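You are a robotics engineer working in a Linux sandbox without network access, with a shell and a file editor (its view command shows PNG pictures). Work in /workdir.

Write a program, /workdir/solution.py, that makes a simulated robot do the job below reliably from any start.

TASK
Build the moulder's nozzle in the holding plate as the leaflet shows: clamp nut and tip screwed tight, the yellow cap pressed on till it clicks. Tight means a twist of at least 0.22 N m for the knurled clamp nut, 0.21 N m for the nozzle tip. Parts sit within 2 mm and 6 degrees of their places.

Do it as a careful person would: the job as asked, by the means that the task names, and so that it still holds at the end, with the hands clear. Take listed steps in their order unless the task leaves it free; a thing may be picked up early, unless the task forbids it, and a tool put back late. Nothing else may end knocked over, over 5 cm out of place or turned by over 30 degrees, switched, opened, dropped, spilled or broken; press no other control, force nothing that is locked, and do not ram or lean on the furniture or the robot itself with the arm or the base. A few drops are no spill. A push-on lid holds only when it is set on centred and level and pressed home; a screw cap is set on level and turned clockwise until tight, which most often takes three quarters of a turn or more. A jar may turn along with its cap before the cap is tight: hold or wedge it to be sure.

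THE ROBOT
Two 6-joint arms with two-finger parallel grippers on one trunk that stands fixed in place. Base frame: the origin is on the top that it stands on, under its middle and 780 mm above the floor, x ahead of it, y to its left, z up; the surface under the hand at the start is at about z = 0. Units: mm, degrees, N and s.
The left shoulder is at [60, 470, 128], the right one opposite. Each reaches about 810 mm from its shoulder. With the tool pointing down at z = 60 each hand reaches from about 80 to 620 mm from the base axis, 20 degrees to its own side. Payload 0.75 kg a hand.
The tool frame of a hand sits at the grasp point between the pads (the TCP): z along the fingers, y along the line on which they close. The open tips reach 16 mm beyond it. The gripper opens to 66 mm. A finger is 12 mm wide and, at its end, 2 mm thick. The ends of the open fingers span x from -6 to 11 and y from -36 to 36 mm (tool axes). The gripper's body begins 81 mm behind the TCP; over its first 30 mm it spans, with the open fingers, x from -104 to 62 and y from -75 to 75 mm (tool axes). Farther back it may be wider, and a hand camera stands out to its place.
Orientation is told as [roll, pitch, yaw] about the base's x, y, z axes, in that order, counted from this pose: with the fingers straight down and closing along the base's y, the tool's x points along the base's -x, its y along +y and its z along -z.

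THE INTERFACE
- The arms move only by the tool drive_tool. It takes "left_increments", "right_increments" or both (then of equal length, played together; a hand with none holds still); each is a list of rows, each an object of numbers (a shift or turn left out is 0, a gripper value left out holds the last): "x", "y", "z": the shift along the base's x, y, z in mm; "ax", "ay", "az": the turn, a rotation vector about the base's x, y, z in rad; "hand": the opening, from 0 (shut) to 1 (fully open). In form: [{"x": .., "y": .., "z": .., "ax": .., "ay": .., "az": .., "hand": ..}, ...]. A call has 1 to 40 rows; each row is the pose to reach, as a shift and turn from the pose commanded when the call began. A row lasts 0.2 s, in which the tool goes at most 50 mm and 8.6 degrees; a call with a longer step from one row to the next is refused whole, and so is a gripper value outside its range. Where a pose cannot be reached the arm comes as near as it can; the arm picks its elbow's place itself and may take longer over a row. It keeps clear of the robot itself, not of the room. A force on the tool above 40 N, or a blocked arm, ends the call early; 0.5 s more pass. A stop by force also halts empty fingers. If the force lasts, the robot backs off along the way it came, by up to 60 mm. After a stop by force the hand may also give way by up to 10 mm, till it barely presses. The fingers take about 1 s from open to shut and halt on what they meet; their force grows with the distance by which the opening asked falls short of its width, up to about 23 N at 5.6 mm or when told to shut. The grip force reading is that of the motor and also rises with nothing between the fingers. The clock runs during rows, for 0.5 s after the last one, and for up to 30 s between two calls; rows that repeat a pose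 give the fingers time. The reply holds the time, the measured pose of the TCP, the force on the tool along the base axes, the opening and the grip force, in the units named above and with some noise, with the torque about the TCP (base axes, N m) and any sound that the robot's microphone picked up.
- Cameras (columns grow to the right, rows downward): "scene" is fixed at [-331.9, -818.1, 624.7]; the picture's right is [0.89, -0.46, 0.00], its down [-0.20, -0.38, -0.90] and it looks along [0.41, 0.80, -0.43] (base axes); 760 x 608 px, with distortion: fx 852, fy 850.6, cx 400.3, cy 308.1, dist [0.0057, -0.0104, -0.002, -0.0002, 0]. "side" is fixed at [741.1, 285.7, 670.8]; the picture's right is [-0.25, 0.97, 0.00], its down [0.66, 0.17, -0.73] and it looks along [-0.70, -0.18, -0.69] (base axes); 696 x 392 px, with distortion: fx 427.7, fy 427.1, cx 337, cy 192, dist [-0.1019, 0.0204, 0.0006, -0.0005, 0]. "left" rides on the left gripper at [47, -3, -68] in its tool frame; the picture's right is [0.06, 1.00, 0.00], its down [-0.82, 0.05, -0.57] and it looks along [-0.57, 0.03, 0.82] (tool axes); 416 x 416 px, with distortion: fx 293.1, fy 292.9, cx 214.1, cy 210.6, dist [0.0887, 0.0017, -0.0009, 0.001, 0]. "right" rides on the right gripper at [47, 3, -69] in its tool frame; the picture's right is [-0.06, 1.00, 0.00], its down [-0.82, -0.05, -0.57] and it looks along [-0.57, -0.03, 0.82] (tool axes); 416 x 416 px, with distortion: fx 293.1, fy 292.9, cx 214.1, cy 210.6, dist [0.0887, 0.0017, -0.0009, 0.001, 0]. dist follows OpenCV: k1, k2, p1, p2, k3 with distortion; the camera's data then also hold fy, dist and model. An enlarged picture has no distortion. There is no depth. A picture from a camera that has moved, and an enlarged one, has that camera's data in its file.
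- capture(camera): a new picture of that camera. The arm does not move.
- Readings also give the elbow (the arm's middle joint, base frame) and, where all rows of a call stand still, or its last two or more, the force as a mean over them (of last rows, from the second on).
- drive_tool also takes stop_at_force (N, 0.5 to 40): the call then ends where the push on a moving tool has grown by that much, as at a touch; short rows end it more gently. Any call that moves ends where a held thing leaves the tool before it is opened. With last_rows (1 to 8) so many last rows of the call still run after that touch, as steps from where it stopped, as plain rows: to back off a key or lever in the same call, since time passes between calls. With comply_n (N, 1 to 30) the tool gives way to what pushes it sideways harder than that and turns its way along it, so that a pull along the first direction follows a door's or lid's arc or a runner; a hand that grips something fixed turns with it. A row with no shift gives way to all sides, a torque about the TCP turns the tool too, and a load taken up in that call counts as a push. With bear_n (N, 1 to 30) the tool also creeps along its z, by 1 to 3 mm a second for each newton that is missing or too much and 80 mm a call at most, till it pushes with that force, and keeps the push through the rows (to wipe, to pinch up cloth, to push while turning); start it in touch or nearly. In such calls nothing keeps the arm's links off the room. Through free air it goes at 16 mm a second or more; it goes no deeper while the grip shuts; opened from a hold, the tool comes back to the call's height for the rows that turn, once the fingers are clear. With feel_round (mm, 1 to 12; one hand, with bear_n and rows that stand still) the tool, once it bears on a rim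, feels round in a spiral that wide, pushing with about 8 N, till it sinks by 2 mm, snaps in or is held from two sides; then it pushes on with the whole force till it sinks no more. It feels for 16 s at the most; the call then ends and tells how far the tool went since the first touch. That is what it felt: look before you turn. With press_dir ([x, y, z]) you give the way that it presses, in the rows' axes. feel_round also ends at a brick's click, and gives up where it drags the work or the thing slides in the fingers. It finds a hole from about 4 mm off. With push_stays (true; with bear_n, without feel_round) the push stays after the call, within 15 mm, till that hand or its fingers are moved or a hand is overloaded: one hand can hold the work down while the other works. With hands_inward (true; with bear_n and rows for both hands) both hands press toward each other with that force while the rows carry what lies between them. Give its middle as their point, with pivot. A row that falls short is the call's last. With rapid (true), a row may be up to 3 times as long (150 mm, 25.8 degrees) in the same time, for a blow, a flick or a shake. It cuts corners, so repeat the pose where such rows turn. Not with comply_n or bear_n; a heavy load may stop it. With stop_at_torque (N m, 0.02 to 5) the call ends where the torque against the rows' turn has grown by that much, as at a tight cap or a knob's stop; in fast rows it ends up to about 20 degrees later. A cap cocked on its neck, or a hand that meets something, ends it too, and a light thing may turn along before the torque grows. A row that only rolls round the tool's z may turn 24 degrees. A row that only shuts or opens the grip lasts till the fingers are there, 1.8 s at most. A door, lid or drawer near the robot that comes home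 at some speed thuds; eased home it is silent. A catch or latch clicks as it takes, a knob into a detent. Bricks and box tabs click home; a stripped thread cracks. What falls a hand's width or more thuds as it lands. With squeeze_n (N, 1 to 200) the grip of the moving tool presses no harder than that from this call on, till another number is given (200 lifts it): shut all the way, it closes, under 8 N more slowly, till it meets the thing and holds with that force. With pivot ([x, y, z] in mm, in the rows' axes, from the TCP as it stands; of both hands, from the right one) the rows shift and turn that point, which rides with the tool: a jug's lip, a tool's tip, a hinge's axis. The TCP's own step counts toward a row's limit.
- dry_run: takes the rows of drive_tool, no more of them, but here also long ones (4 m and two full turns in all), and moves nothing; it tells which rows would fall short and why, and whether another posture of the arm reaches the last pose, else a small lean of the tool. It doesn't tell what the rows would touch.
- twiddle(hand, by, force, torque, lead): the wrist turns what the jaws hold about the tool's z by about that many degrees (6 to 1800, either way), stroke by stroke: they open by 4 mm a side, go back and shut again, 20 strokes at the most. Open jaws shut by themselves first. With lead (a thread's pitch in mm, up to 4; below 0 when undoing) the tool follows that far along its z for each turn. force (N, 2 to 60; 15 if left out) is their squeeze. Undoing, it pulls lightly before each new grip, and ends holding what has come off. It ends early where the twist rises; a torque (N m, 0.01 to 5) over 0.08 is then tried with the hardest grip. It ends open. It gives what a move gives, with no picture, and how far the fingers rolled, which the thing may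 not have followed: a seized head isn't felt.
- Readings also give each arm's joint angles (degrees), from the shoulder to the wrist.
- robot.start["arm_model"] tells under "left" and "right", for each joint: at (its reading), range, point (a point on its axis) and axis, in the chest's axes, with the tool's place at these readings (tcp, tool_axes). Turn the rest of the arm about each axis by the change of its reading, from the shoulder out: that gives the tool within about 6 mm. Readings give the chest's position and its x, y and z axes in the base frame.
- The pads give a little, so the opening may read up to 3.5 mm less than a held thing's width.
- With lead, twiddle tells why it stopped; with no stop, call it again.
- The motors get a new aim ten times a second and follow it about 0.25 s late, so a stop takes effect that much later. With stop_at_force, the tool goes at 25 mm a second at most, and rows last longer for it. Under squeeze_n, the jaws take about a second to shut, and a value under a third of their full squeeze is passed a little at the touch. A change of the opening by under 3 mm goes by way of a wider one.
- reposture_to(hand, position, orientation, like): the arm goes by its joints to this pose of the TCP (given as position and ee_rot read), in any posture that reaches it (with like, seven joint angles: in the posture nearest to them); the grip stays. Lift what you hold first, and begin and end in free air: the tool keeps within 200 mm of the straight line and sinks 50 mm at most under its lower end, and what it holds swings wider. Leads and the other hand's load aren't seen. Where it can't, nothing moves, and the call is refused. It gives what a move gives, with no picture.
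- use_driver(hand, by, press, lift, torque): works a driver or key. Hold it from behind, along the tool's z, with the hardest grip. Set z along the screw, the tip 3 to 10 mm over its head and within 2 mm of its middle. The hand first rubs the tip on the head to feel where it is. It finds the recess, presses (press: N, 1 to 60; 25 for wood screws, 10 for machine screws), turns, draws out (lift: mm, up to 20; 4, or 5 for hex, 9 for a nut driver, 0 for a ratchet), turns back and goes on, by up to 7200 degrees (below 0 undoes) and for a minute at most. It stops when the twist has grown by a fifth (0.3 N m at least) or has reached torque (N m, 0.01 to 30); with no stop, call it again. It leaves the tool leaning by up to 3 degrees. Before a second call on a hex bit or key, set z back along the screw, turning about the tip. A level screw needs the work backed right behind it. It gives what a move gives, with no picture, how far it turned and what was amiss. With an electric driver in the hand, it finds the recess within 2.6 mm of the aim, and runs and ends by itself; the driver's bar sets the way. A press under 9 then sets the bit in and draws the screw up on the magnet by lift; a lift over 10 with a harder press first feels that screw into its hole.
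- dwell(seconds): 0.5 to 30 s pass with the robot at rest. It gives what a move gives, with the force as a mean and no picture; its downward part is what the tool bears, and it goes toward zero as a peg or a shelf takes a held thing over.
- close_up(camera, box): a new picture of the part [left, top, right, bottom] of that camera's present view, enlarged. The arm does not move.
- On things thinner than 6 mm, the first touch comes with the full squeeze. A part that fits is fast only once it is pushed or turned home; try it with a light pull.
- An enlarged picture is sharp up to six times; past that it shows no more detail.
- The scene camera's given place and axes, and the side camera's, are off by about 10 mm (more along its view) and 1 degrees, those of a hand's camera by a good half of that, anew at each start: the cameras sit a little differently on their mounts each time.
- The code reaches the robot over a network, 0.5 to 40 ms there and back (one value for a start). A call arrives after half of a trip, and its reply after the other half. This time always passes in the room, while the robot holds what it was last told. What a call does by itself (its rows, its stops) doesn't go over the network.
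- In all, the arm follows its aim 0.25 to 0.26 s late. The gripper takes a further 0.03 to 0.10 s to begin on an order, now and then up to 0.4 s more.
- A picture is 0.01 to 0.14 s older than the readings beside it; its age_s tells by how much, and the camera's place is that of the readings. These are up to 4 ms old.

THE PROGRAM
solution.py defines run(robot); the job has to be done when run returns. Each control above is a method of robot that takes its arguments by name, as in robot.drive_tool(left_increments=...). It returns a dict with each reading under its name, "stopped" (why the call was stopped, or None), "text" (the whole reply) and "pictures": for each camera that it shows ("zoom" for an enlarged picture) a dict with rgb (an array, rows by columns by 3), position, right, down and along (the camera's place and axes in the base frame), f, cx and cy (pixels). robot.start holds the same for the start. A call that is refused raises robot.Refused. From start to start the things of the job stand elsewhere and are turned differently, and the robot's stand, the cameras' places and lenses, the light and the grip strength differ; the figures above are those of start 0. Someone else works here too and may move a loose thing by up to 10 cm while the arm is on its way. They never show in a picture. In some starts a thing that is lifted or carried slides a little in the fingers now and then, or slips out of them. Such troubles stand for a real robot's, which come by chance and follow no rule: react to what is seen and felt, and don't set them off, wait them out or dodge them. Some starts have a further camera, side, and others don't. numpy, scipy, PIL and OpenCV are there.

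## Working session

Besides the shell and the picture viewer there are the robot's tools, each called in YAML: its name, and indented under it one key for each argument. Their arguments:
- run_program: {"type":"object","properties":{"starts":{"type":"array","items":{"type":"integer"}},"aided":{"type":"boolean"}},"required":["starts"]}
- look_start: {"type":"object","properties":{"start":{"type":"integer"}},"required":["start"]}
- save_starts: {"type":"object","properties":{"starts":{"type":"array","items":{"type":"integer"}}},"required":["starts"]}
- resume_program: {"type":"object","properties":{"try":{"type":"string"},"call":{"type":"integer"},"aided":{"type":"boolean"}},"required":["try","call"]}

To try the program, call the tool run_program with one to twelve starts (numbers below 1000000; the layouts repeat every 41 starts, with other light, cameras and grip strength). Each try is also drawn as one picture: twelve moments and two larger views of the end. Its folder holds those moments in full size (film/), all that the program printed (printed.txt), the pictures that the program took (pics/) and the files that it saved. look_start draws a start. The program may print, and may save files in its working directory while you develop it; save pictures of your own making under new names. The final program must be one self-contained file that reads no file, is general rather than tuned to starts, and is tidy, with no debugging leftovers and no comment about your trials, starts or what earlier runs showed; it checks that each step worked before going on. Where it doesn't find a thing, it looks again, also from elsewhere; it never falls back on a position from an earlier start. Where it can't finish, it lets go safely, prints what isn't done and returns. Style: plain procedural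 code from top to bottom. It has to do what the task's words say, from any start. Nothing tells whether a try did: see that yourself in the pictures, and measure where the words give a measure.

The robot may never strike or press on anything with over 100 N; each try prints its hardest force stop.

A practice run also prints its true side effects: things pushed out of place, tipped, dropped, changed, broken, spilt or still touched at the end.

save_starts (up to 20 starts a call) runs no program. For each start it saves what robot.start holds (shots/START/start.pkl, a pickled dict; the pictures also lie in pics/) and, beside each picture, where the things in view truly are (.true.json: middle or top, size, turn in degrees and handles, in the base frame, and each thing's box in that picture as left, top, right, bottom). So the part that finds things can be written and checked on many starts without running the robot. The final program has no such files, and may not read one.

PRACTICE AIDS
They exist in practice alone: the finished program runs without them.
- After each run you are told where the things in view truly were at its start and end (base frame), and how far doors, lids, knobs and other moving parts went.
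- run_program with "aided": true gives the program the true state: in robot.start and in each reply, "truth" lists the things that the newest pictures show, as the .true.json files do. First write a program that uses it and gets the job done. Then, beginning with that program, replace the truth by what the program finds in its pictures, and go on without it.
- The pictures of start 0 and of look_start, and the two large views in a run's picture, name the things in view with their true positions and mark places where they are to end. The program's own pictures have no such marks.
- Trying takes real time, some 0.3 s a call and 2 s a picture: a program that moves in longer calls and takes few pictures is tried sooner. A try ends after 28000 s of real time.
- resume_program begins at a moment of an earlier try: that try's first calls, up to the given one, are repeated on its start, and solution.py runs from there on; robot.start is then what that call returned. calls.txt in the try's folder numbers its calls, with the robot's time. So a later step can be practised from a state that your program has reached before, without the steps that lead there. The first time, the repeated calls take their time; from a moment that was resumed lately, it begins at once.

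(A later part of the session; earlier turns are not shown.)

```bash
cd /workdir && cat src/10_arm* src/15_shapes*
```

```text
"""Build the moulder's mixing nozzle in its holding plate, as the leaflet shows.

The arms first calibrate themselves from their own pictures of the bench. Each part is then found
by fitting its drawing to the pictures, set upright if need be, fitted, and checked.
Lengths are in mm and angles in radians, unless a name says otherwise. A pose is (place, axes).
"""
import time
from itertools import combinations, product
from types import SimpleNamespace

import cv2
import numpy as np
from scipy.optimize import least_squares
from scipy.spatial.distance import cdist
from scipy.spatial.transform import Rotation

DEG = np.pi / 180
X, Y, Z = np.eye(3)
DOWN = np.diag([-1.0, 1.0, -1.0])
CHANCE = np.random.default_rng(0)


class Setback(Exception):
    """A step didn't work, but may be tried again."""


class Lost(Setback):
    """A part isn't where it should be."""


class Stuck(Exception):
    """The job can't go on."""


# ---------------------------------------------------------------- geometry


def unit(v):
    return v / (np.linalg.norm(v, axis=-1, keepdims=True) + 1e-12)


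def length(v):
    return np.linalg.norm(v, axis=-1)


def turn(vector):
    """The rotation matrix of a rotation vector."""
    return cv2.Rodrigues(np.asarray(vector, float))[0]


def turn_between(axes_from, axes_to):
    return Rotation.from_matrix(axes_to @ axes_from.T).as_rotvec()


def angle_between(a, b):
    return np.arccos(np.clip(unit(a) @ unit(b), -1, 1))


def swing(a, b):
    """The smallest rotation that takes direction a to direction b."""
    return turn(unit(np.cross(a, b) + 1e-9 * X) * angle_between(a, b))


def wrap(angle, period=2 * np.pi):
    return (angle + period / 2) % period - period / 2


def heading(v):
    return np.arctan2(v[1], v[0])


def chain(a, b):
    """Pose b, given in the frame a, as seen from outside."""
    return a[0] + a[1] @ b[0], a[1] @ b[1]


def inverse(pose):
    return -pose[0] @ pose[1], pose[1].T


def shifted(pose, shift):
    return pose[0] + shift, pose[1]


def to_world(pose, points):
    return points @ pose[1].T + pose[0]


def to_local(pose, points):
    return (points - pose[0]) @ pose[1]


def tilt(pose):
    return angle_between(pose[1][:, 2], Z)


def hand_axes(yaw, pitch=0.0):
    """Fingers down; a positive pitch turns the hand camera toward the vertical."""
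    return turn(Z * yaw) @ turn(Y * pitch) @ DOWN


# ---------------------------------------------------------------- the arms

UPPER_ARM, FOREARM, HAND, ELBOW_BEND = 305.85, 300.0, 199.7, 11.227 * DEG
JOINT_LOW = np.array([-170, -100, 30, -115, 20, -168]) * DEG
JOINT_HIGH = np.array([170, 68, 165, 115, 123, 168]) * DEG
FULL_OPENING = 66.0
FINGER_REACH = 16.0


def finger_points(opening, back, margin=0.0):
    """For each finger, points on its four edges at given distances back from its tip, in the tool's frame."""
    xs = -1.7 - margin - np.interp(back, (0, 18, 70), (0, 3.2, 24)), 8.5 + margin + np.interp(back, (0, 18, 70), (0, 6.3, 18))
    ys = opening / 2 - margin + np.interp(back, (18, 90), (0, 9)), opening / 2 + 2 + margin + 0.3 * back
    finger = np.concatenate([np.c_[x, y, FINGER_REACH - back] for x, y in product(xs, ys)])
    return np.array([finger, finger * [1, -1, 1]])


def arm_pose(arm, q):
    """The tool's pose at the given joint angles."""
    waist = turn(Z * q[0])
    forearm = waist @ turn(Y * (q[1] + q[2]))
    axes = forearm @ turn(Z * q[3]) @ turn(Y * q[4]) @ turn(Z * q[5])
    elbow = arm.shoulder + waist @ turn(Y * (q[1] + ELBOW_BEND))[:, 2] * UPPER_ARM
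    return elbow + forearm[:, 2] * FOREARM + axes[:, 2] * HAND, axes


def arm_joints(arm, pose, least_bend=0.0):
    """The joint angles of a pose; the elbow comes out at its least bend if the pose is too far."""
    wrist = pose[0] - pose[1][:, 2] * HAND - arm.shoulder
    bend = np.arccos(np.clip((wrist @ wrist - UPPER_ARM ** 2 - FOREARM ** 2) / (2 * UPPER_ARM * FOREARM), -1, np.cos(least_bend)))
    lean = np.arctan2(length(wrist[:2]), wrist[2])
    lean -= np.arctan2(FOREARM * np.sin(bend), UPPER_ARM + FOREARM * np.cos(bend))
    m = (turn(Z * heading(wrist)) @ turn(Y * (lean + bend))).T @ pose[1]
    return np.array([heading(wrist), lean - ELBOW_BEND, bend + ELBOW_BEND, heading(m[:, 2]),
                     np.arccos(np.clip(m[2, 2], -1, 1)), np.arctan2(m[2, 1], -m[2, 0])])


def levers(q):
    """How far out the wrist is from the shoulder and from the elbow, in metres."""
    fore = FOREARM * np.sin(q[1] + q[2])
    return np.array([UPPER_ARM * np.sin(q[1] + ELBOW_BEND) + fore, fore]) / 1000


def joint_error(errors, q):
    """What the joints truly have beyond their readings: six offsets, and sag at shoulder and elbow."""
    return errors[:6] + np.r_[0, errors[6:8] * (levers(q) - 0.3), 0, 0, 0]


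def tool_pose(arm):
    return arm_pose(arm, arm.q + joint_error(arm.errors, arm.q))


def readings_for(arm, pose):
    q = arm_joints(arm, pose, 12 * DEG)
    return q - joint_error(arm.errors, q)


def joint_room(arm, pose):
    """How far the nearest joint is from its limit; negative where the pose is out of reach."""
    q = readings_for(arm, pose)
    return min((q - JOINT_LOW).min(), (JOINT_HIGH - q).min())


def friction(q):
    """By how much each moving joint trails its command."""
    return np.array([0.19, 0.05 + 1.6 * abs(levers(q)[0]), 0.4, 0.19, 0.23, 0.18]) * DEG


def command_for(arm, aim):
    """The commanded pose from which an arm sags to the given joint angles."""
    return arm_pose(arm, aim - np.r_[0, levers(aim) * [2.6, 1.0], 0, 0, 0] * DEG)


def take_readings(job, reply):
    job.reply = reply
    job.heard += str(reply.get("heard", ""))
    for arm in job.arms:
        axes = Rotation.from_euler("xyz", reply[arm.side + "_ee_rot"], degrees=True).as_matrix() @ DOWN
        arm.q = arm_joints(arm, (np.array(reply[arm.side + "_position"]), axes))
        arm.opening = reply[arm.side + "_grip_width"]
        arm.twist = reply[arm.side + "_torque"][2]


def rows_through(arm, aims, pace):
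    """Rows that lead the command through the given joint angles, in steps that the robot accepts."""
    rows, last = [], arm.aim
    for aim in aims:
        a, b = command_for(arm, last), command_for(arm, aim)
        count = int(max(length(b[0] - a[0]) / 46, length(turn_between(a[1], b[1])) / (8.2 * DEG)) / pace) + 1
        rows += [last + (aim - last) * (k + 1) / count for k in range(count)]
        last = aim
    return rows


def play(job, aims, opening=None, **options):
    """Send each arm's command through its list of joint angles. Tells whether the rows ran to their end."""
    plans = [(arm, rows_through(arm, way, 2.5 if options.get("rapid") else 1)) for arm, way in aims]
    count = max(len(rows) for _, rows in plans)
    for first in range(0, count, 40):
        call = {}
        for arm, rows in plans:
            start = command_for(arm, arm.aim)
            call[arm.side + "_increments"] = []
            for k in range(first, min(first + 40, count)):
                arm.aim = rows[min(k, len(rows) - 1)]
                place, axes = command_for(arm, arm.aim)
                step = np.r_[place - start[0], turn_between(start[1], axes)].round(5)
                row = dict(zip(("x", "y", "z", "ax", "ay", "az"), step.tolist()))
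                if opening is not None and k == count - 1:
                    row["hand"] = float(np.clip(opening / FULL_OPENING, 0, 1))
                call[arm.side + "_increments"].append(row)
        take_readings(job, job.robot.drive_tool(**call, **options))
        stopped = job.reply["stopped"] or "out of reach" in job.reply["text"]
        for arm, _ in plans:
            if stopped or "bear_n" in options:
                arm.aim = arm.q
            if arm.holds and arm.opening < 8:
                job.last_seen, arm.holds = tool_pose(arm)[0], None
                raise Lost("it slipped out of the fingers")
        if stopped:
            return False
    return True


def lead(arm, way):
    """Commands that run ahead of a way of joint angles by the joints' friction, and the last direction of each."""
    aims, reached, direction = [], arm.q.copy(), np.zeros(6)
    for q in way:
        moving = abs(q - reached) > 0.02 * DEG
        direction = np.where(moving, np.sign(q - reached), direction)
        reached = np.where(moving, q, reached)
        aims.append(q + direction * friction(q))
    return aims, direction


def follow(job, ways, rest=1, touching=False, **options):
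    """Move arms along ways of joint angles. In free air, where they end tells where the command is."""
    led = [(arm, arm.q, *lead(arm, way)) for arm, way in ways]
    done = play(job, [(arm, aims + aims[-1:] * rest) for arm, _, aims, _ in led], **options)
    for arm, before, _, direction in led:
        band = friction(arm.q)
        if done and not touching:
            moved = (arm.q - before) * direction > 0.12 * DEG
            arm.aim = np.where(moved, arm.q + direction * band, np.clip(arm.aim, arm.q - band, arm.q + band))
    return done


def straight_way(arm, a, b, pace):
    """Joint angles along the straight line between two poses, pace mm apart."""
    rotation = turn_between(a[1], b[1])
    count = int(max(length(b[0] - a[0]) / pace, length(rotation) / (7 * DEG))) + 1
    return [readings_for(arm, (a[0] + (b[0] - a[0]) * s, turn(rotation * s) @ a[1]))
            for s in np.arange(1, count + 1) / count]


def joint_way(arm, a, b):
    """Joint angles from a to b, easing in and out."""
    middle = arm_pose(arm, (a + b) / 2)
    ends = [arm_pose(arm, a), arm_pose(arm, b)]
    far = sum(length(end[0] - middle[0]) for end in ends)
    round_by = sum(length(turn_between(end[1], middle[1])) for end in ends)
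    count = int(max(far / 38, round_by / (7.2 * DEG))) + 2
    steps = np.r_[0.5, np.ones(count - 2), 0.5]
    return [a + (b - a) * s for s in np.cumsum(steps) / steps.sum()]


def glide(job, arm, pose, pace=12.0, **options):
    return follow(job, [(arm, straight_way(arm, tool_pose(arm), pose, pace))], **options)


def back_off(job, arm, pose):
    """Glide out of a touch; after a press, the command may lie deeper than it is thought to."""
    for _ in range(4):
        glide(job, arm, pose, 8)
        if length(tool_pose(arm)[0] - pose[0]) < 8:
            break


def settle(job, arm, pose, away, within=(0.8, 2.0), point=Z * 10, tries=7):
    """Bring a point of the tool to its place, within so much across and along the way in.

    The joints stick and jump on small moves, so the hand backs away and comes in again with a better aim."""
    way = straight_way(arm, shifted(pose, away), pose, 3.5)
    first = readings_for(arm, shifted(pose, away))
    ahead = np.clip((way[-1] - first) / (0.5 * DEG), -1, 1) * friction(first)
    aims = np.array([first - ahead] + [q + ahead for q in way + way[-1:]])
    for k in range(tries + 1):
        miss = to_world(pose, point) - to_world(tool_pose(arm), point)
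        if length(np.cross(miss, unit(away))) < within[0] + 0.06 * k and abs(miss @ unit(away)) < within[1] + 0.1 * k:
            arm.aim = arm.q + ahead if k else arm.aim
            return True
        if k:
            aims += 0.5 * (readings_for(arm, shifted(pose, miss)) - way[-1]) + 0.2 * (way[-1] - arm.q)
        if k == tries or not play(job, [(arm, aims)]):
            return False


def set_fingers(job, arm, opening, weight=0.0, **options):
    """Open or shut a hand. Its command goes slack meanwhile, or leans downward by a share of the friction."""
    aim = arm.q + weight * friction(arm.q) * np.r_[0, np.sign(levers(arm.q)), 0, 0, 0]
    return play(job, [(arm, [aim, aim])], opening=opening, **options)


def roll(job, arm, angle, sink=0.0, **options):
    """Turn the wrist clockwise, as seen from behind the hand."""
    last = arm_joints(arm, shifted(arm_pose(arm, arm.aim), -sink * Z)) + np.eye(6)[5] * angle
    count = int(abs(angle) / (20 * DEG if options.get("rapid") else 8.1 * DEG)) + 2
    return play(job, [(arm, np.linspace(arm.aim, last, count + 1)[1:])], **options)


def press_down(job, arm, force, rows=6):
    play(job, [(arm, [arm.aim] * rows)], bear_n=force, press_dir=[0, 0, -1])


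def new_arm(start, side):
    seen = start["pictures"][side]
    axes = Rotation.from_euler("xyz", start[side + "_ee_rot"], degrees=True).as_matrix() @ DOWN
    mount = chain(inverse((np.array(start[side + "_position"]), axes)), camera_pose(seen))
    shoulder = np.array(start["chest position"]) + start["arm_model"][side]["point"][1]
    return SimpleNamespace(side=side, shoulder=shoulder, errors=np.zeros(8), mount=mount, given_mount=mount, lens=seen,
                           holds=None)


# ---------------------------------------------------------------- the parts, drawn from the foot up


def turned(outer, inner=(), hexagon=False):
    """A round or hexagonal piece; outer and inner list (width, height) pairs. A hexagon has a corner along y."""
    outer, inner = (np.array(profile, float).reshape(-1, 2) * [0.5, 1] for profile in (outer, inner))
    return SimpleNamespace(outer=outer, inner=inner, hexagon=hexagon, box=None)


def block(low, high):
    return SimpleNamespace(box=np.array([low, high], float))


def depth_in(pieces, points):
    """About how far points lie inside the pieces; negative outside."""
    x, y, z = np.moveaxis(points, -1, 0)
    deepest = np.full(z.shape, -1e3)
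    for piece in pieces:
        if piece.box is not None:
            depth = np.minimum(points - piece.box[0], piece.box[1] - points).min(-1)
        else:
            r = np.maximum(abs(x), abs(x) / 2 + abs(y) * 0.866) if piece.hexagon else np.hypot(x, y)
            radii, heights = piece.outer.T
            depth = np.minimum(np.interp(z, heights, radii) - r, np.minimum(z - heights[0], heights[-1] - z))
            if len(piece.inner):
                depth = np.minimum(depth, r - np.interp(z, *piece.inner.T[::-1], left=-99))
        deepest = np.maximum(deepest, depth)
    return deepest


def along(a, b, spacing=2.0):
    """Rows of a point and the direction there, along a straight edge."""
    count = int(np.clip(length(b - a) / spacing, 1, 30))
    return np.c_[a + np.outer((np.arange(count) + 0.5) / count, b - a), np.tile(unit(b - a), (count, 1))]


def around(radius, height, angles):
    return np.c_[radius * np.cos(angles), radius * np.sin(angles), np.full(len(angles), height)]


def evenly(count):
    return np.arange(count) * 2 * np.pi / count


def sharp_edges(piece):
    if piece.box is not None:
        corners = np.array(list(product(*piece.box.T)))
        return [along(a, b) for a, b in combinations(corners, 2) if np.count_nonzero(a - b) == 1]
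    edges = []
    for profile in piece.outer, piece.inner:
        if piece.hexagon:
            rims = [around(r / 0.866, z, evenly(6) + np.pi / 2) for r, z in profile]
            edges += [along(a, b) for rim in rims for a, b in zip(rim, np.roll(rim, 1, 0))]
            edges += [along(a, b) for low, high in zip(rims, rims[1:]) for a, b in zip(low, high)]
        else:
            edges += [np.c_[around(r, z, evenly(40)), around(1, 0, evenly(40) + np.pi / 2)] for r, z in profile if r]
    return edges


def outline(kind, eye):
    """The edges of a kind of thing, with the flanks that its round pieces show to an eye in its own frame."""
    edges = [kind.edges]
    for piece in kind.pieces:
        if piece.box is None and not piece.hexagon:
            for (r0, z0), (r1, z1) in zip(piece.outer, piece.outer[1:]):
                cosine = (r0 + (r1 - r0) * (eye[2] - z0) / max(z1 - z0, 0.1)) / (length(eye[:2]) + 1e-6)
                if z1 - z0 > 3 and abs(cosine) < 1:
                    angles = heading(eye) + np.arccos(cosine) * np.array([-1, 1])
                    edges += [along(a, b, 1.5) for a, b in zip(around(r0, z0, angles), around(r1, z1, angles))]
    return np.concatenate(edges)


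def new_kind(name, colour, *pieces, period=0, grips=()):
    """A kind of thing, with points on its edges, just under its skin and just outside it.

    period is the turn about its axis, in degrees, after which it looks the same; 0 for round things.
    grips are the heights at which it may be gripped, the best first."""
    kind = SimpleNamespace(name=name, colour=colour, pieces=pieces, period=period * DEG, grips=grips)
    for piece in pieces:
        piece.edges = np.concatenate(sharp_edges(piece))
    kind.edges = np.concatenate([piece.edges for piece in pieces])
    low, high = kind.edges[:, :3].min(0), kind.edges[:, :3].max(0)
    kind.height, kind.radius, kind.middle = high[2], high[0], Z * high[2] / 2
    kind.size = length(kind.edges[:, :3] - kind.middle).max()
    points = CHANCE.uniform(low - 8, high + 8, (20000, 3))
    kind.core = points[depth_in(pieces[:1] if colour != "steel" else pieces, points) > 0.8][:90]
    kind.halo = points[abs(depth_in(pieces, points) + 5) < 2][:90]
    return kind


def new_thing(kind, pose):
    return SimpleNamespace(kind=kind, pose=pose, share=0.0)


def middle_of(thing):
    return to_world(thing.pose, thing.kind.middle)


def turned_to(thing, axes):
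    """The thing's pose with other axes and the same middle."""
    return middle_of(thing) - axes @ thing.kind.middle, axes


def upended(thing):
    return turned_to(thing, thing.pose[1] @ DOWN)


def lowest(kind, pose):
    return to_world(pose, kind.edges[:, :3])[:, 2].min()


def gaps(things, points):
    """About how far points are from the nearest of the things, up to 60 mm; negative inside."""
    nearest = np.full(points.shape[:-1], 60.0)
    squares = np.einsum("...i,...i", points, points)
    for thing in things:
        middle = middle_of(thing)
        near = squares - points @ (2 * middle) < (thing.kind.size + 60) ** 2 - middle @ middle
        if near.any():
            nearest[near] = np.minimum(nearest[near], -depth_in(thing.kind.pieces, to_local(thing.pose, points[near])))
    return nearest


def ring(width, height, bore, bevel=1.0):
    return turned([(width, 0), (width, height)], [(bore, bevel), (bore, height - bevel), (bore + 2 * bevel, height)])


PLATE = new_kind("holding plate", "brass", turned([(52.5, 20), (52.5, 32)], [(33.2, 20), (33.2, 30.5), (36.2, 32)], True),
                 block((-70, -55, 0), (70, 55, 20)), period=180)
BODY = new_kind("nozzle body", "steel",
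                turned([(28, 18), (28, 96), (27, 96), (27, 110), (23, 110), (23, 127.2), (21.4, 128)],
                       [(17.2, 40), (17.2, 127), (19.1, 128)]),
                turned([(32, 0), (32, 18)], hexagon=True), period=60, grips=(104, 84, 60))
FILTER = new_kind("melt filter", "brass", turned([(13.8, 0), (16, 1.1), (16, 14.9), (13.8, 16)]), grips=(12.5,))
ELEMENT = new_kind("mixing element", "steel",
                   turned([(14, 0), (16, 1), (16, 17), (14, 18)], [(12.6, 0.1), (0, 0.2), (0, 17.8), (12.6, 17.9)]), grips=(14,))
INSULATOR = new_kind("insulating ring", "white", ring(42, 9, 29), grips=(6.5,))
BAND = new_kind("heater band", "brass", ring(40, 20, 29), block((-8, 19, 3), (8, 29, 17)), period=360, grips=(12,))
SENSOR = new_kind("sensor ring", "green", ring(38, 9, 29), block((-2.8, 18, 2.5), (2.8, 30, 6.5)), period=360, grips=(6.5,))
NUT = new_kind("knurled clamp nut", "black", turned([(45.8, 0), (45.8, 11), (43.8, 12)], [(27, 1), (27, 11), (29, 12)]),
               grips=(7,))
SEAL = new_kind("copper sealing ring", "copper", ring(30, 8, 23.8, 0.8), grips=(6,))
TIP = new_kind("nozzle tip", "steel", turned([(32, 0), (32, 16)], hexagon=True),
               turned([(30, 16), (19, 26), (12, 26), (12, 34), (8, 36)], [(3, 35.9)]), period=60, grips=(8,))
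CAP = new_kind("tip cap", "yellow",
               turned([(18, 0), (18, 12), (17.6, 13.8), (15.2, 15)], [(14.6, 0), (12.6, 1), (12.6, 11), (0, 11.1)]), grips=(8,))
MATS = new_kind("mats", "blue", block((0, -284, 0), (218, -100.5, 8)), block((0, 96.5, 0), (218, 284, 8)))
FURNITURE = new_kind("furniture", "", block((243, -196, 0), (284, -148, 4)), block((251, -184, 0), (277, -158, 80)),
                     block((259, -215, 70), (350, -125, 95)), block((265, -215, 95), (350, -125, 172)),
                     block((26, -700, 0), (300, -302, 35)), block((297, -560, 0), (500, -215, 12)),
                     block((336, -560, 0), (500, -205, 178)), block((108, 300, 0), (272, 560, 64)),
                     block((285, 297, 0), (500, 600, 30)))
LEAFLET = new_kind("leaflet", "", block((0, -110, 0), (6, 297, 308)), block((0, -90, 0), (60, 297, 308)))
TRUNK = new_kind("trunk", "", turned([(104, 0), (104, 47)]), block((-40, -39, 47), (40, 39, 75)), turned([(64, 75), (64, 105)]))
MAST = new_kind("mast", "", turned([(56, 0), (56, 600)]))
ARM_BASE = new_kind("arm's base", "", turned([(224, 0), (224, 20), (160, 22), (160, 180)]))
UNKNOWN = new_kind("room for unknown things", "", block((30, -330, -400), (400, 400, 120)))
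KINDS = [PLATE, BAND, SENSOR, INSULATOR, SEAL, CAP, FILTER, TIP, BODY, NUT, ELEMENT]
ONE_WAY_UP = BODY.name, TIP.name, CAP.name
INSIDE = FILTER.name, ELEMENT.name
HOOPS = {kind.name: new_kind("hoop", kind.colour, kind.pieces[0]) for kind in (BAND, SENSOR)}
TERMINALS = {BAND.name: new_thing(new_kind("terminal", "white", BAND.pieces[1]), (0 * Z, np.eye(3))),
             SENSOR.name: new_thing(new_kind("pin", "steel", turned([(6, 0), (6, 13)])), (17 * Y + 4.5 * Z, swing(Z, Y)))}
```

run_program:
  starts: [22,29]
  aided: false

```text
start 22: the program ran to its end; ended at 1246 s after 661 calls; force stops 0; side effects: none; picture: runs/026_start22/film.png
truly, at the start (base frame, mm): holding plate middle [257.0, 3.0, 16.0], turned 2.0 degrees; nozzle body middle [300.0, -184.0, 72.0], turned -53.0 degrees; melt filter middle [404.0, -173.0, 8.0], turned -109.0 degrees; mixing element middle [115.0, -225.0, 9.0], turned -156.0 degrees; mixing element middle [99.0, 214.0, 9.0], turned 46.0 degrees; mixing element middle [353.0, -236.0, 17.0], turned -14.0 degrees; mixing element middle [242.0, -131.0, 17.0], turned -144.0 degrees; insulating ring middle [230.0, 172.0, 13.0], turned 143.0 degrees; heater band middle [216.0, 243.0, 18.0], turned 0.0 degrees; heater band middle [307.0, 229.0, 18.0], turned 157.0 degrees; sensor ring middle [290.0, 139.0, 13.0], turned 180.0 degrees; heater band middle [230.0, 342.0, 10.0], turned -99.0 degrees; copper sealing ring middle [143.0, -24.0, 4.0], turned -159.0 degrees; knurled clamp nut middle [360.0, 145.0, 14.0], turned -90.0 degrees; nozzle tip middle [72.0, 110.0, 18.0], turned 90.0 degrees; tip cap middle [388.0, -220.0, 16.0], turned 24.0 degrees
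truly, at the end (base frame, mm): holding plate middle [257.0, 3.0, 16.0], turned 2.0 degrees; nozzle body middle [257.0, 3.0, 84.0], turned -121.0 degrees; melt filter middle [257.0, 3.0, 68.0], turned 75.0 degrees; mixing element middle [258.0, 3.0, 137.0], turned -168.0 degrees; mixing element middle [257.0, 3.0, 102.0], turned 56.0 degrees; mixing element middle [258.0, 3.0, 85.0], turned 72.0 degrees; mixing element middle [258.0, 3.0, 120.0], turned -136.0 degrees; insulating ring middle [257.0, 2.0, 42.0], turned 141.0 degrees; heater band middle [257.0, -2.0, 106.0], turned -178.0 degrees; heater band middle [257.0, -2.0, 57.0], turned -175.0 degrees; sensor ring middle [258.0, -3.0, 91.0], turned -176.0 degrees; heater band middle [257.0, -2.0, 77.0], turned -178.0 degrees; copper sealing ring middle [257.0, 2.0, 134.0], turned 132.0 degrees; knurled clamp nut middle [257.0, 3.0, 122.0], turned -33.0 degrees; nozzle tip middle [257.0, 3.0, 156.0], turned 70.0 degrees; tip cap middle [257.0, 3.0, 172.0], turned -30.0 degrees
The nozzle is built.

start 29: the program ran to its end; ended at 1431 s after 772 calls; force stops 0; side effects: none; picture: runs/026_start29/film.png
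truly, at the start (base frame, mm): holding plate middle [285.0, 0.0, 16.0], turned -90.0 degrees; nozzle body middle [136.0, -201.0, 64.0], turned 143.0 degrees; melt filter middle [205.0, -147.0, 16.0], turned -50.0 degrees; mixing element middle [54.0, -130.0, 9.0], turned 113.0 degrees; mixing element middle [404.0, -153.0, 8.0], turned -89.0 degrees; mixing element middle [235.0, -114.0, 17.0], turned -8.0 degrees; mixing element middle [232.0, -231.0, 17.0], turned 35.0 degrees; insulating ring middle [225.0, 107.0, 13.0], turned 10.0 degrees; heater band middle [215.0, 340.0, 10.0], turned 16.0 degrees; heater band middle [288.0, 243.0, 18.0], turned 0.0 degrees; sensor ring middle [290.0, 139.0, 13.0], turned -180.0 degrees; heater band middle [360.0, 243.0, 18.0], turned 0.0 degrees; copper sealing ring middle [334.0, -106.0, 12.0], turned -53.0 degrees; knurled clamp nut middle [360.0, 145.0, 14.0], turned -90.0 degrees; nozzle tip middle [132.0, 13.0, 18.0], turned -34.0 degrees; tip cap middle [282.0, -157.0, 16.0], turned 7.0 degrees
truly, at the end (base frame, mm): holding plate middle [285.0, 0.0, 16.0], turned -90.0 degrees; nozzle body middle [285.0, 0.0, 84.0], turned 27.0 degrees; melt filter middle [285.0, 0.0, 68.0], turned -65.0 degrees; mixing element middle [285.0, 0.0, 85.0], turned -29.0 degrees; mixing element middle [285.0, 0.0, 120.0], turned -123.0 degrees; mixing element middle [285.0, 0.0, 102.0], turned 156.0 degrees; insulating ring middle [285.0, 0.0, 42.0], turned 8.0 degrees; heater band middle [290.0, 0.0, 57.0], turned -92.0 degrees; heater band middle [290.0, -1.0, 106.0], turned -92.0 degrees; sensor ring middle [291.0, 0.0, 91.0], turned -95.0 degrees; heater band middle [290.0, -1.0, 77.0], turned -91.0 degrees; copper sealing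 ring middle [284.0, 0.0, 134.0], turned -46.0 degrees; knurled clamp nut middle [285.0, 0.0, 122.0], turned 140.0 degrees; nozzle tip middle [285.0, 0.0, 156.0], turned 78.0 degrees; tip cap middle [285.0, 0.0, 172.0], turned -17.0 degrees; reject bin middle [360.0, 490.0, 30.0], turned -90.0 degrees
mixing element: the fingers didn't get hold of it
The nozzle is built.
```

```bash
cd /workdir && cat dev/lg.sh dev/rp.sh; dev/lg.sh 025 59 0 2000 "WANT|grip |SETBACK|opening" | cut -c1-170 | sed -n 1,120p
```

```text
#!/bin/bash
# lg.sh run start from to [pattern]
sed 's/  */ /g; s/\[ /[/g; s/ \]/]/g' /workdir/runs/$1_start$2/log.txt | awk -v a=$3 -v b=$4 '{if($1 ~ /^\[[0-9]+$/) n=substr($1,2)+0; if(n>=a && n<=b) print}' | grep -E "${5:-.}" | sed -E 's/([0-9]\.[0-9])[0-9]+([] ])/\1\2/3g' | cut -c1-${6:-150}
#!/bin/bash
# rp.sh run start from to
awk -v a=$3 -v b=$4 '$1>=a && $1<=b' /workdir/runs/$1_start$2/replies.txt | sed "s/drive_tool //; s/_increments//; s/[',]//g; s/None//; s/press_dir: .0 0 -1.//; s/the commanded pose is now the measured one//" | cut -c1-${5:-260}
[48 111s] WANT nozzle body [411.43 -50.22 9.1] 36.9 0.42
[48 111s] grip right lean 54.0 0.81 room 8.41 3.5 1.03
[52 118s] grip miss [1.25 0.17 -0.5]
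[70 151s] WANT melt filter [37.01 125.72 0.] 0.0 0.48
[70 151s] grip left lean 0.0 0.0 room 9.0 0.24 0.02
[74 160s] grip miss [-0.44 -0.77 -0.1]
[90 184s] WANT mixing element [193.34 176.51 0.] 0.0 0.38
[90 184s] grip left lean 0.0 0.0 room 9.0 0.15 0.03
[94 192s] grip miss [-1.02 0.6 0.6]
[113 218s] WANT mixing element [371.54 264.89 0.] 0.0 0.38
[113 218s] grip left lean 0.0 0.0 room 9.0 0.53 0.01
[117 229s] grip miss [-0.99 0.69 0.0]
[134 255s] WANT mixing element [359.88 22.34 8.] 0.0 0.35
[134 255s] grip left lean 0.0 0.0 room 9.0 0.26 0.03
[139 268s] grip miss [-0.03 0.53 0.3]
[159 300s] WANT mixing element [211.74 -30.98 8.] 0.0 0.6
[159 300s] grip left lean 0.0 0.0 room 9.0 0.08 0.01
[165 310s] grip miss [-0.33 1.01 0.8]
[181 334s] WANT insulating ring [219.88 344.76 8.] 0.0 0.36
[181 334s] grip left lean 0.0 0.0 room 9.0 0.31 0.01
[187 344s] grip miss [-1.05 -0.62 -0.7]
[202 370s] WANT heater band [287.24 438.19 8.] 0.0 0.37
[202 370s] grip left lean 0.0 0.0 room 9.0 0.13 0.46
[209 381s] grip miss [0.26 0.98 -0.8]
[215 389s] SETBACK the nozzle isn't where it was
[229 412s] WANT heater band [215.11 437.65 8.] 0.0 0.35
[229 412s] grip left lean 0.0 0.0 room 9.0 1.06 0.36
[234 420s] grip miss [0.64 -1. -30.14]
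[234 420s] opening 58.0
[236 422s] SETBACK the fingers didn't get hold of it
[241 428s] WANT heater band [215.73 437.35 8.] 0.0 0.64
[241 428s] grip left lean 0.0 0.0 room 9.0 1.18 0.36
[246 436s] grip miss [1.13 0.15 -29.5]
[246 436s] opening 57.7
[248 438s] SETBACK the fingers didn't get hold of it
[253 445s] WANT heater band [215.72 437.96 8.] 0.0 0.59
[253 445s] grip left lean 9.0 0.16 room 9.0 1.25 0.37
[258 454s] grip miss [0.11 0.3 -9.77]
[258 454s] opening 57.9
[260 457s] SETBACK the fingers didn't get hold of it
[265 463s] WANT heater band [215.66 437.78 8.] 0.0 0.6
[265 463s] grip left lean 0.0 0.0 room 9.0 1.45 0.36
[270 471s] grip miss [0.87 -1.07 -29.3]
[270 471s] opening 57.8
[272 473s] SETBACK the fingers didn't get hold of it
[277 479s] WANT heater band [215.77 437.6 8.] 0.0 0.62
[277 479s] grip left lean 0.0 0.0 room 9.0 1.33 0.36
[282 487s] grip miss [1.2 0.16 -28.35]
[282 487s] opening 58.2
[284 489s] SETBACK the fingers didn't get hold of it
[289 496s] WANT heater band [215.82 437.69 8.] 0.0 0.53
[289 496s] grip left lean 18.0 0.31 room 8.87 1.5 0.42
[294 505s] grip miss [0.73 0.04 -8.5]
[294 505s] opening 58.1
[296 507s] SETBACK the fingers didn't get hold of it
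[301 514s] WANT heater band [215.41 437.1 8.] 0.0 0.57
[301 514s] grip left lean 0.0 0.0 room 9.0 1.25 0.36
[306 523s] grip miss [-0.96 -1.01 -28.3]
[306 523s] opening 57.9
[308 525s] SETBACK the fingers didn't get hold of it
[313 532s] WANT heater band [215.87 437.73 8.] 0.0 0.55
[313 532s] grip left lean 9.0 0.16 room 9.0 1.29 0.42
[318 542s] grip miss [0.64 0.26 -20.5]
[318 542s] opening 57.9
[320 544s] SETBACK the fingers didn't get hold of it
[325 553s] WANT heater band [359.59 438.91 8.] 0.0 0.45
[325 553s] grip left lean 0.0 0.0 room 7.79 0.77 0.52
[329 562s] grip miss [-0.65 0.11 0.4]
[344 586s] WANT heater band [135.84 111.47 0.] 0.0 0.5
[344 586s] grip left lean 0.0 0.0 room 9.0 0.56 0.41
[349 599s] grip miss [-0.13 -0.2 -0.09]
[366 628s] WANT sensor ring [289.78 345.54 8.] 0.0 0.31
[366 628s] grip left lean 0.0 0.0 room 9.0 0.44 0.46
[371 641s] grip miss [-0.28 0.66 0.7]
[389 675s] WANT heater band [215.57 437.11 8.] 0.0 0.55
[389 675s] grip left lean 0.0 0.0 room 9.0 1.04 0.36
[394 682s] grip miss [-0.09 -0.16 -27.7]
[394 682s] opening 58.3
[396 684s] SETBACK the fingers didn't get hold of it
[401 691s] WANT heater band [215.66 437.29 8.] 0.0 0.51
[401 691s] grip left lean 0.0 0.0 room 9.0 0.97 0.36
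[406 699s] grip miss [0.63 -0.95 -29.0]
[406 699s] opening 57.9
[408 700s] SETBACK the fingers didn't get hold of it
[413 708s] WANT heater band [215.64 437.81 8.] 0.0 0.58
[413 708s] grip left lean 0.0 0.0 room 9.0 0.97 0.36
[418 716s] grip miss [-0.84 -0.96 -26.9]
[418 716s] opening 58.0
[420 718s] SETBACK the fingers didn't get hold of it
[425 725s] WANT heater band [215.58 438.08 8.] 0.0 0.54
[425 725s] grip left lean 9.0 0.16 room 9.0 1.39 0.37
[430 736s] grip miss [0.32 0.11 -9.9]
[430 736s] opening 57.8
[432 738s] SETBACK the fingers didn't get hold of it
[437 744s] WANT heater band [215.71 437.68 8.] 0.0 0.57
[437 744s] grip left lean 9.0 0.16 room 9.0 1.45 0.37
[442 753s] grip miss [-0.69 -0.22 -10.3]
[442 753s] opening 58.0
[444 756s] SETBACK the fingers didn't get hold of it
[449 763s] WANT heater band [215.51 437.71 8.] 0.0 0.58
[449 763s] grip left lean 9.0 0.16 room 9.0 1.42 0.37
[454 772s] grip miss [0.15 1.23 -10.6]
[454 772s] opening 57.9
[456 774s] SETBACK the fingers didn't get hold of it
[461 781s] WANT heater band [215.54 437.44 8.] 0.0 0.59
[461 781s] grip left lean 18.0 0.31 room 8.87 1.3 0.37
[465 788s] grip miss [0.04 1.25 -0.8]
[482 816s] WANT knurled clamp nut [359.7 346.12 8.] 0.0 0.33
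[482 816s] grip left lean 0.0 0.0 room 9.0 0.11 0.03
[486 822s] grip miss [-1.11 0.05 -0.8]
[554 977s] WANT copper sealing ring [188.8 19.04 8.] 0.0 0.35
[554 977s] grip left lean 0.0 0.0 room 9.0 0.18 0.01
[558 984s] grip miss [-0.13 0.82 -1.4]
[575 1010s] WANT nozzle tip [298.72 13.08 8.] 0.0 0.36
[575 1010s] grip left lean 0.0 0.0 room 8.17 0.28 0.03
[580 1018s] grip miss [-0.68 0.45 0.1]
[647 1166s] WANT tip cap [62.91 214.08 0.] 0.0 0.47
[647 1166s] grip left lean 0.0 0.0 room 9.0 0.27 0.03
[653 1178s] grip miss [0.55 0.69 -0.7]
```

```bash
cd /workdir && dev/lg.sh 025 32 0 3000 "WANT|grip |SETBACK|opening|NO VIEW" | cut -c1-170 | sed -n 1,170p
```

```text
[42 88s] WANT nozzle body [186.97 99.16 0.] 0.0 0.31
[42 88s] grip left lean 0.0 0.0 room 9.0 0.27 0.03
[47 105s] grip miss [-0.52 -0.28 -1.4]
[65 130s] WANT melt filter [335.76 -60.09 8.] 0.0 0.45
[65 130s] grip left lean 9.0 -0.16 room 9.0 0.88 0.05
[70 139s] grip miss [0.95 -0.69 -1.4]
[71 140s] opening 0.0
[73 143s] SETBACK the fingers didn't get hold of it
[79 158s] WANT melt filter [336.42 -59.43 8.] 0.0 0.44
[79 158s] grip left lean 9.0 -0.16 room 9.0 1.04 0.04
[88 179s] grip miss [0.78 -1. 1.46]
[106 205s] WANT mixing element [82.14 230.96 0.] 0.0 0.35
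[106 205s] grip left lean 0.0 0.0 room 9.0 0.21 0.04
[111 213s] grip miss [0.16 0.91 -1.5]
[135 248s] WANT mixing element [188. -53.74 1.7] 0.0 0.59
[135 248s] grip left lean 0.0 0.0 room 9.0 0.04 0.02
[140 257s] grip miss [-0.72 -0.59 0.0]
[164 296s] WANT mixing element [179.66 -87.03 8.] 0.0 0.47
[164 296s] grip left lean 9.0 -0.16 room 9.0 0.75 0.02
[168 307s] SETBACK it isn't where it was seen
[182 342s] WANT mixing element [179.49 -86.72 8.] 0.0 0.45
[182 342s] grip left lean 9.0 -0.16 room 9.0 0.77 0.05
[188 357s] grip miss [0.36 -0.57 -1.4]
[189 358s] opening 0.3
[191 361s] SETBACK the fingers didn't get hold of it
[209 406s] WANT mixing element [179.29 -88.27 8.] 0.0 0.66
[209 406s] grip left lean 9.0 0.16 room 9.0 0.82 0.04
[216 425s] grip miss [-0.49 -0. -0.21]
[232 447s] WANT mixing element [256.54 -24.39 2.0] 0.0 0.62
[232 447s] grip left lean 0.0 0.0 room 9.0 0.11 0.02
[239 460s] grip miss [0.49 -1.02 1.3]
[260 501s] WANT mixing element [163.61 -155.79 9.0] 89.5 0.63
[260 501s] grip right lean 45.0 -0.71 room 9.0 2.14 0.2
[265 512s] grip miss [0.82 -0.99 -1.1]
[276 529s] WANT mixing element [243.7 -21.16 8.] 0.0 1.0
[276 529s] grip left lean 0.0 0.0 room 9.0 0.33 0.04
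[282 546s] grip miss [-0.62 0.04 -1.2]
[301 572s] WANT insulating ring [220.55 245.38 8.] 0.0 0.34
[301 572s] grip left lean 0.0 0.0 room 9.0 0.18 0.02
[306 581s] grip miss [0.05 -0.05 -1.1]
[321 606s] WANT heater band [295.59 236.67 8.] 0.0 0.4
[321 606s] grip left lean 0.0 0.0 room 8.11 0.35 0.16
[325 616s] grip miss [-0.95 -0.78 -0.3]
[346 658s] WANT heater band [212.82 401.69 4.4] 11.9 0.46
[346 658s] grip left lean 9.0 0.16 room 6.14 1.8 0.03
[351 666s] grip miss [0.14 -1.55 -25.7]
[351 666s] opening 58.3
[353 668s] SETBACK the fingers didn't get hold of it
[358 675s] WANT heater band [212.24 401.82 4.9] 12.0 0.49
[358 675s] grip left lean 9.0 0.16 room 6.5 1.87 0.02
[363 684s] grip miss [0.1 -0.61 -20.43]
[363 684s] opening 57.7
[365 686s] SETBACK the fingers didn't get hold of it
[370 692s] WANT heater band [212.43 401.62 4.9] 11.7 0.45
[370 692s] grip left lean 9.0 0.16 room 6.36 1.9 0.02
[375 701s] grip miss [-0.01 0.66 -20.4]
[375 701s] opening 58.2
[377 703s] SETBACK the fingers didn't get hold of it
[382 709s] WANT heater band [213.1 401.59 4.39] 12.4 0.46
[382 709s] grip left lean 18.0 0.31 room 8.87 1.8 0.45
[387 716s] grip miss [-0.78 1.19 -12.1]
[387 716s] opening 58.1
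[389 718s] SETBACK the fingers didn't get hold of it
[394 726s] WANT heater band [212.78 401.38 4.3] 11.6 0.59
[394 726s] grip left lean 18.0 0.31 room 7.23 2.4 0.42
[400 739s] grip miss [0.98 -0.68 0.2]
[418 768s] WANT sensor ring [215.38 331.09 8.] 0.0 0.33
[418 768s] grip left lean 0.0 0.0 room 9.0 0.24 0.16
[423 776s] grip miss [0.79 -0.7 -0.6]
[442 807s] WANT heater band [358.86 340.1 8.] 0.0 0.27
[442 807s] grip left lean 0.0 0.0 room 8.86 0.1 0.16
[447 814s] grip miss [0.88 0.75 -0.3]
[463 837s] WANT knurled clamp nut [359.56 247.95 8.] 0.0 0.38
[463 837s] grip left lean 0.0 0.0 room 9.0 0.14 0.02
[468 846s] grip miss [-0.21 -0.3 -0.36]
[539 1010s] WANT copper sealing ring [247.82 -120.73 8.] 0.0 0.43
[539 1010s] grip left lean 18.0 -0.31 room 8.97 1.0 0.02
[542 1016s] SETBACK it isn't where it was seen
[557 1055s] WANT copper sealing ring [247.29 -120.83 8.] 0.0 0.44
[557 1055s] grip left lean 18.0 -0.31 room 8.97 1.2 0.04
[561 1066s] SETBACK it isn't where it was seen
[575 1098s] WANT copper sealing ring [247.24 -120.81 8.] 0.0 0.49
[575 1098s] grip left lean 18.0 -0.31 room 8.97 1.2 0.02
[582 1114s] grip miss [-0.25 -0.46 -0.8]
[583 1116s] opening 0.1
[585 1118s] SETBACK the fingers didn't get hold of it
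[603 1153s] WANT copper sealing ring [247.26 -120.91 8.] 0.0 0.45
[603 1153s] grip left lean 18.0 -0.31 room 8.97 1.4 0.04
[609 1167s] grip miss [0.47 -0.77 0.0]
[610 1169s] opening 0.0
[612 1172s] SETBACK the fingers didn't get hold of it
[618 1185s] WANT copper sealing ring [244.88 -121.83 8.] 0.0 0.39
[618 1185s] grip left lean 18.0 -0.31 room 8.97 1.4 0.06
[625 1202s] grip miss [0.11 -1.22 0.3]
[626 1204s] opening 0.0
[628 1207s] SETBACK the fingers didn't get hold of it
[634 1219s] WANT copper sealing ring [245.81 -121.3 8.] 0.0 0.39
[634 1219s] grip left lean 18.0 -0.31 room 8.97 1.6 0.04
[639 1232s] grip miss [-0.56 0.94 0.6]
[640 1234s] opening 0.0
[642 1236s] SETBACK the fingers didn't get hold of it
[648 1250s] WANT copper sealing ring [245.47 -121.35 8.] 0.0 0.41
[648 1250s] grip left lean 18.0 0.31 room 9.0 1.7 0.17
[656 1270s] grip miss [-0.46 -0.33 1.4]
[657 1272s] opening 0.0
[659 1275s] SETBACK the fingers didn't get hold of it
[677 1312s] WANT copper sealing ring [238.85 -136.31 8.] 0.0 0.52
[677 1312s] grip left lean 27.0 -0.45 room 8.75 1.7 0.08
[683 1328s] grip miss [1.13 0.03 1.2]
[684 1330s] opening 0.0
[686 1333s] SETBACK the fingers didn't get hold of it
[692 1346s] WANT copper sealing ring [245.72 -144.78 8.] 0.0 0.37
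[692 1346s] grip right lean 36.0 -0.59 room 8.59 2.1 0.06
[698 1359s] grip miss [-0.47 0.47 -0.9]
[713 1384s] WANT copper sealing ring [237.79 -62.35 8.] 0.0 0.52
[713 1384s] grip left lean 9.0 -0.16 room 9.0 0.77 0.04
[719 1400s] grip miss [-0.37 0.24 -0.2]
[720 1402s] opening 0.0
[722 1405s] SETBACK the fingers didn't get hold of it
[728 1416s] WANT copper sealing ring [238.17 -61.57 8.] 0.0 0.42
[728 1416s] grip left lean 0.0 0.0 room 9.0 1.02 0.04
[737 1436s] grip miss [1.4 -1.38 1.23]
[738 1438s] opening 0.2
[740 1440s] SETBACK the fingers didn't get hold of it
[746 1453s] WANT copper sealing ring [237.09 -62.13 8.] 0.0 0.41
[746 1453s] grip left lean 0.0 0.0 room 9.0 0.71 0.04
[754 1473s] grip miss [0.07 1.02 -1.4]
[755 1475s] opening 0.0
[757 1478s] SETBACK the fingers didn't get hold of it
[763 1491s] WANT copper sealing ring [237.06 -62.98 8.] 0.0 0.38
[763 1491s] grip left lean 0.0 0.0 room 9.0 0.69 0.04
[769 1508s] grip miss [-0.07 -0.76 1.4]
[785 1532s] WANT nozzle tip [124.33 -14.96 -5.3] 0.0 0.32
[785 1532s] SETBACK no hand can get at it
[801 1557s] WANT nozzle tip [124.31 -15.47 -4.8] 0.0 0.47
[801 1557s] SETBACK no hand can get at it
[805 1569s] WANT nozzle tip [124.46 -15.23 -5.3] 0.0 0.48
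[805 1569s] SETBACK no hand can get at it
[809 1579s] WANT nozzle tip [124.23 -15.38 -4.7] 0.0 0.44
[809 1579s] SETBACK no hand can get at it
[814 1593s] WANT nozzle tip [122.35 -12.57 0.] 0.0 0.36
[814 1593s] grip left lean 0.0 0.0 room 7.75 0.82 0.02
[822 1612s] grip miss [-0.19 -0.76 0.6]
[888 1759s] WANT tip cap [369.02 -92.2 8.] 0.0 0.51
[888 1759s] grip left lean 27.0 -0.45 room 9.0 1.41 0.04
[891 1765s] SETBACK it isn't where it was seen
[904 1787s] WANT tip cap [362.89 -94.14 8.] 0.0 0.52
[904 1787s] grip left lean 27.0 -0.45 room 9.0 1.66 0.05
[913 1808s] grip miss [-2.34 1.6 -1.2]
[914 1810s] opening 0.1
[916 1812s] SETBACK the fingers didn't get hold of it
[934 1845s] WANT tip cap [374.56 -108.53 8.] 0.0 0.67
[934 1845s] grip left lean 27.0 -0.45 room 9.0 1.82 0.02
[939 1860s] grip miss [-0.74 0.28 1.0]
[940 1862s] opening 0.1
[942 1865s] SETBACK the fingers didn't get hold of it
[960 1904s] WANT tip cap [474.64 -181.87 16.8] 179.4 0.54
[960 1904s] SETBACK no hand can get at it
[964 1917s] WANT tip cap [476.01 -182.49 0.] 0.0 0.42
[964 1917s] SETBACK no hand can get at it
[968 1925s] WANT tip cap [474.6 -181.94 17.29] 179.0 0.58
[968 1925s] SETBACK no hand can get at it
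[972 1932s] WANT tip cap [474.98 -181.83 17.4] 178.8 0.42
[972 1932s] SETBACK no hand can get at it
[976 1939s] WANT tip cap [474.13 -181.93 17.3] 179.7 0.51
[976 1939s] SETBACK no hand can get at it
[980 1950s] WANT tip cap [475.13 -181.72 18.1] 178.5 0.4
[980 1950s] SETBACK no hand can get at it
[984 1955s] WANT tip cap [474.73 -181.22 14.3] 179.1 0.58
[984 1955s] SETBACK no hand can get at it
```

```bash
cd /workdir && dev/lg.sh 025 32 0 135 . 200; ls runs/025_start32 runs/025_start32/fits | head -60
```

```text
[30 22s] calibrated 472 0.36
[39 54s] 
 holding plate 0.27 [310. 119. 14.] 2 
 heater band 0.44 [212. 404. 15.] 12 
 heater band 0.27 [359. 340. 18.] 3 
 mixing element 0.34 [181. -87. 19.] 12 
 mixing element 0.24 [155. -156. 7.] 88 
 nozzle tip 0.12 [189. -93. 24.] 97 16
[40 85s] CHECKPOINT nozzle body
[42 88s] nozzle r [0.7] [-0.4 1.9 -1.86] -1.86
[42 88s] WANT nozzle body [186.97 99.16 0.] 0.0 0.31
[42 88s] grip left lean 0.0 0.0 room 9.0 0.27 0.03
[46 103s] pick 0.61 [0.64 -0.8 -1.9]
[47 105s] grip miss [-0.52 -0.28 -1.4]
[50 108s] load 0.72 k0 [-0.26 0.9 0.7] [-0.4 0.2 0.7] 25.4
[52 111s] load 0.68 k0 [0.04 0.0 -0.1] [-0. 0.0 -0.1] 25.4
[53 111s] nozzle l [0.6] [1.76 -2.15 -1.7] -3.61
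[57 118s] settled [0.42 0.34 5.6] 0.25
[58 120s] down 12.0 [0.65 -0.02 -11.5] 0.09
[59 121s] depth 11.55 0.0 
[64 128s] nozzle l [0.7] [0.9 -0.93 1.52] -2.09
[64 128s] seat 0.43 [-1.43 1.1 1.0] -0.71
[65 130s] CHECKPOINT melt filter
[65 130s] WANT melt filter [335.76 -60.09 8.] 0.0 0.45
[65 130s] grip left lean 9.0 -0.16 room 9.0 0.88 0.05
[68 135s] pick 0.42 [0.46 1.5 -0.0]
[70 139s] grip miss [0.95 -0.69 -1.4]
[71 140s] opening 0.0
[73 143s] SETBACK the fingers didn't get hold of it
[79 158s] inspect melt filter 0.44 [336.42 -59.4 15.5] 4.48
[79 158s] WANT melt filter [336.42 -59.43 8.] 0.0 0.44
[79 158s] grip left lean 9.0 -0.16 room 9.0 1.04 0.04
[83 170s] pick 0.40 [0.89 0.4 -1.9]
[88 179s] grip miss [0.78 -1. 1.46]
[91 182s] load 0.65 k0 [-2.49 -0.1 4.7] [0.0 -3.9 -1.8] 14.6
[93 185s] load 0.64 k0 [0.05 0.3 0.9] [-1.1 3.4 -1.5] 14.6
[94 185s] nozzle l [0.5] [-1.48 0.8 0.25] -1.84
[98 191s] settled [-0.59 0.29 4.4] 0.66
[99 193s] down 12.11 [0.33 -0.2 -10.2] 0.24
[100 195s] depth 12.27 0.0 
[105 204s] nozzle l [0.7] [-0.23 -0.25 -1.9] -3.74
[105 204s] seat 0.55 [0.44 -0.0 1.3] -0.0
[106 205s] CHECKPOINT mixing element
[106 205s] WANT mixing element [82.14 230.96 0.] 0.0 0.35
[106 205s] grip left lean 0.0 0.0 room 9.0 0.21 0.04
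[109 209s] pick 0.81 [0.88 -0.2 -0.9]
[111 213s] grip miss [0.16 0.91 -1.5]
[114 216s] load 0.75 k0 [-0.08 0.3 -0.1] [-0.4 -0.5 1.4] 14.6
[116 219s] load 0.79 k0 [0.22 -0.0 -0.0] [0.2 0.1 -0.2] 14.6
[117 219s] nozzle l [0.5] [0.63 0.3 1.69] -2.05
[122 227s] settled [-0.1 0.86 4.71] 0.22
[123 229s] down 10.77 [0.29 -0.9 -6.2] 0.53
[124 231s] depth 12.3 0.0 
[130 239s] nozzle l [0.8] [-0.35 -0.29 -2.9] -4.99
[130 239s] seat 0.41 [0.5 0.62 -1.0] 0.0
[131 241s] CHECKPOINT mixing element
[135 248s] inspect mixing element 0.59 [188. -53.74 10.7] 0.49
[135 248s] WANT mixing element [188. -53.74 1.7] 0.0 0.59
[135 248s] grip left lean 0.0 0.0 room 9.0 0.04 0.02
runs/025_start32:
calls.txt
ck_106.pkl
ck_131.pkl
ck_159.pkl
ck_255.pkl
ck_301.pkl
ck_321.pkl
ck_342.pkl
ck_40.pkl
ck_418.pkl
ck_442.pkl
ck_463.pkl
ck_539.pkl
ck_65.pkl
ck_785.pkl
ck_888.pkl
film
film.png
fits
log.txt
pics
printed.txt
replies.txt
solution.py

runs/025_start32/fits:
0042_000.jpg
0046_001.jpg
0050_002.jpg
0052_003.jpg
0053_004.jpg
0064_005.jpg
0064_006.jpg
0068_007.jpg
0083_008.jpg
0091_009.jpg
0093_010.jpg
0094_011.jpg
0105_012.jpg
0105_013.jpg
0109_014.jpg
0114_015.jpg
0116_016.jpg
0117_017.jpg
0130_018.jpg
0130_019.jpg
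0138_020.jpg
0143_021.jpg
0145_022.jpg
0146_023.jpg
0158_024.jpg
0158_025.jpg
0168_026.jpg
0186_027.jpg
0213_028.jpg
0219_029.jpg
0221_030.jpg
0235_031.jpg
0242_032.jpg
```

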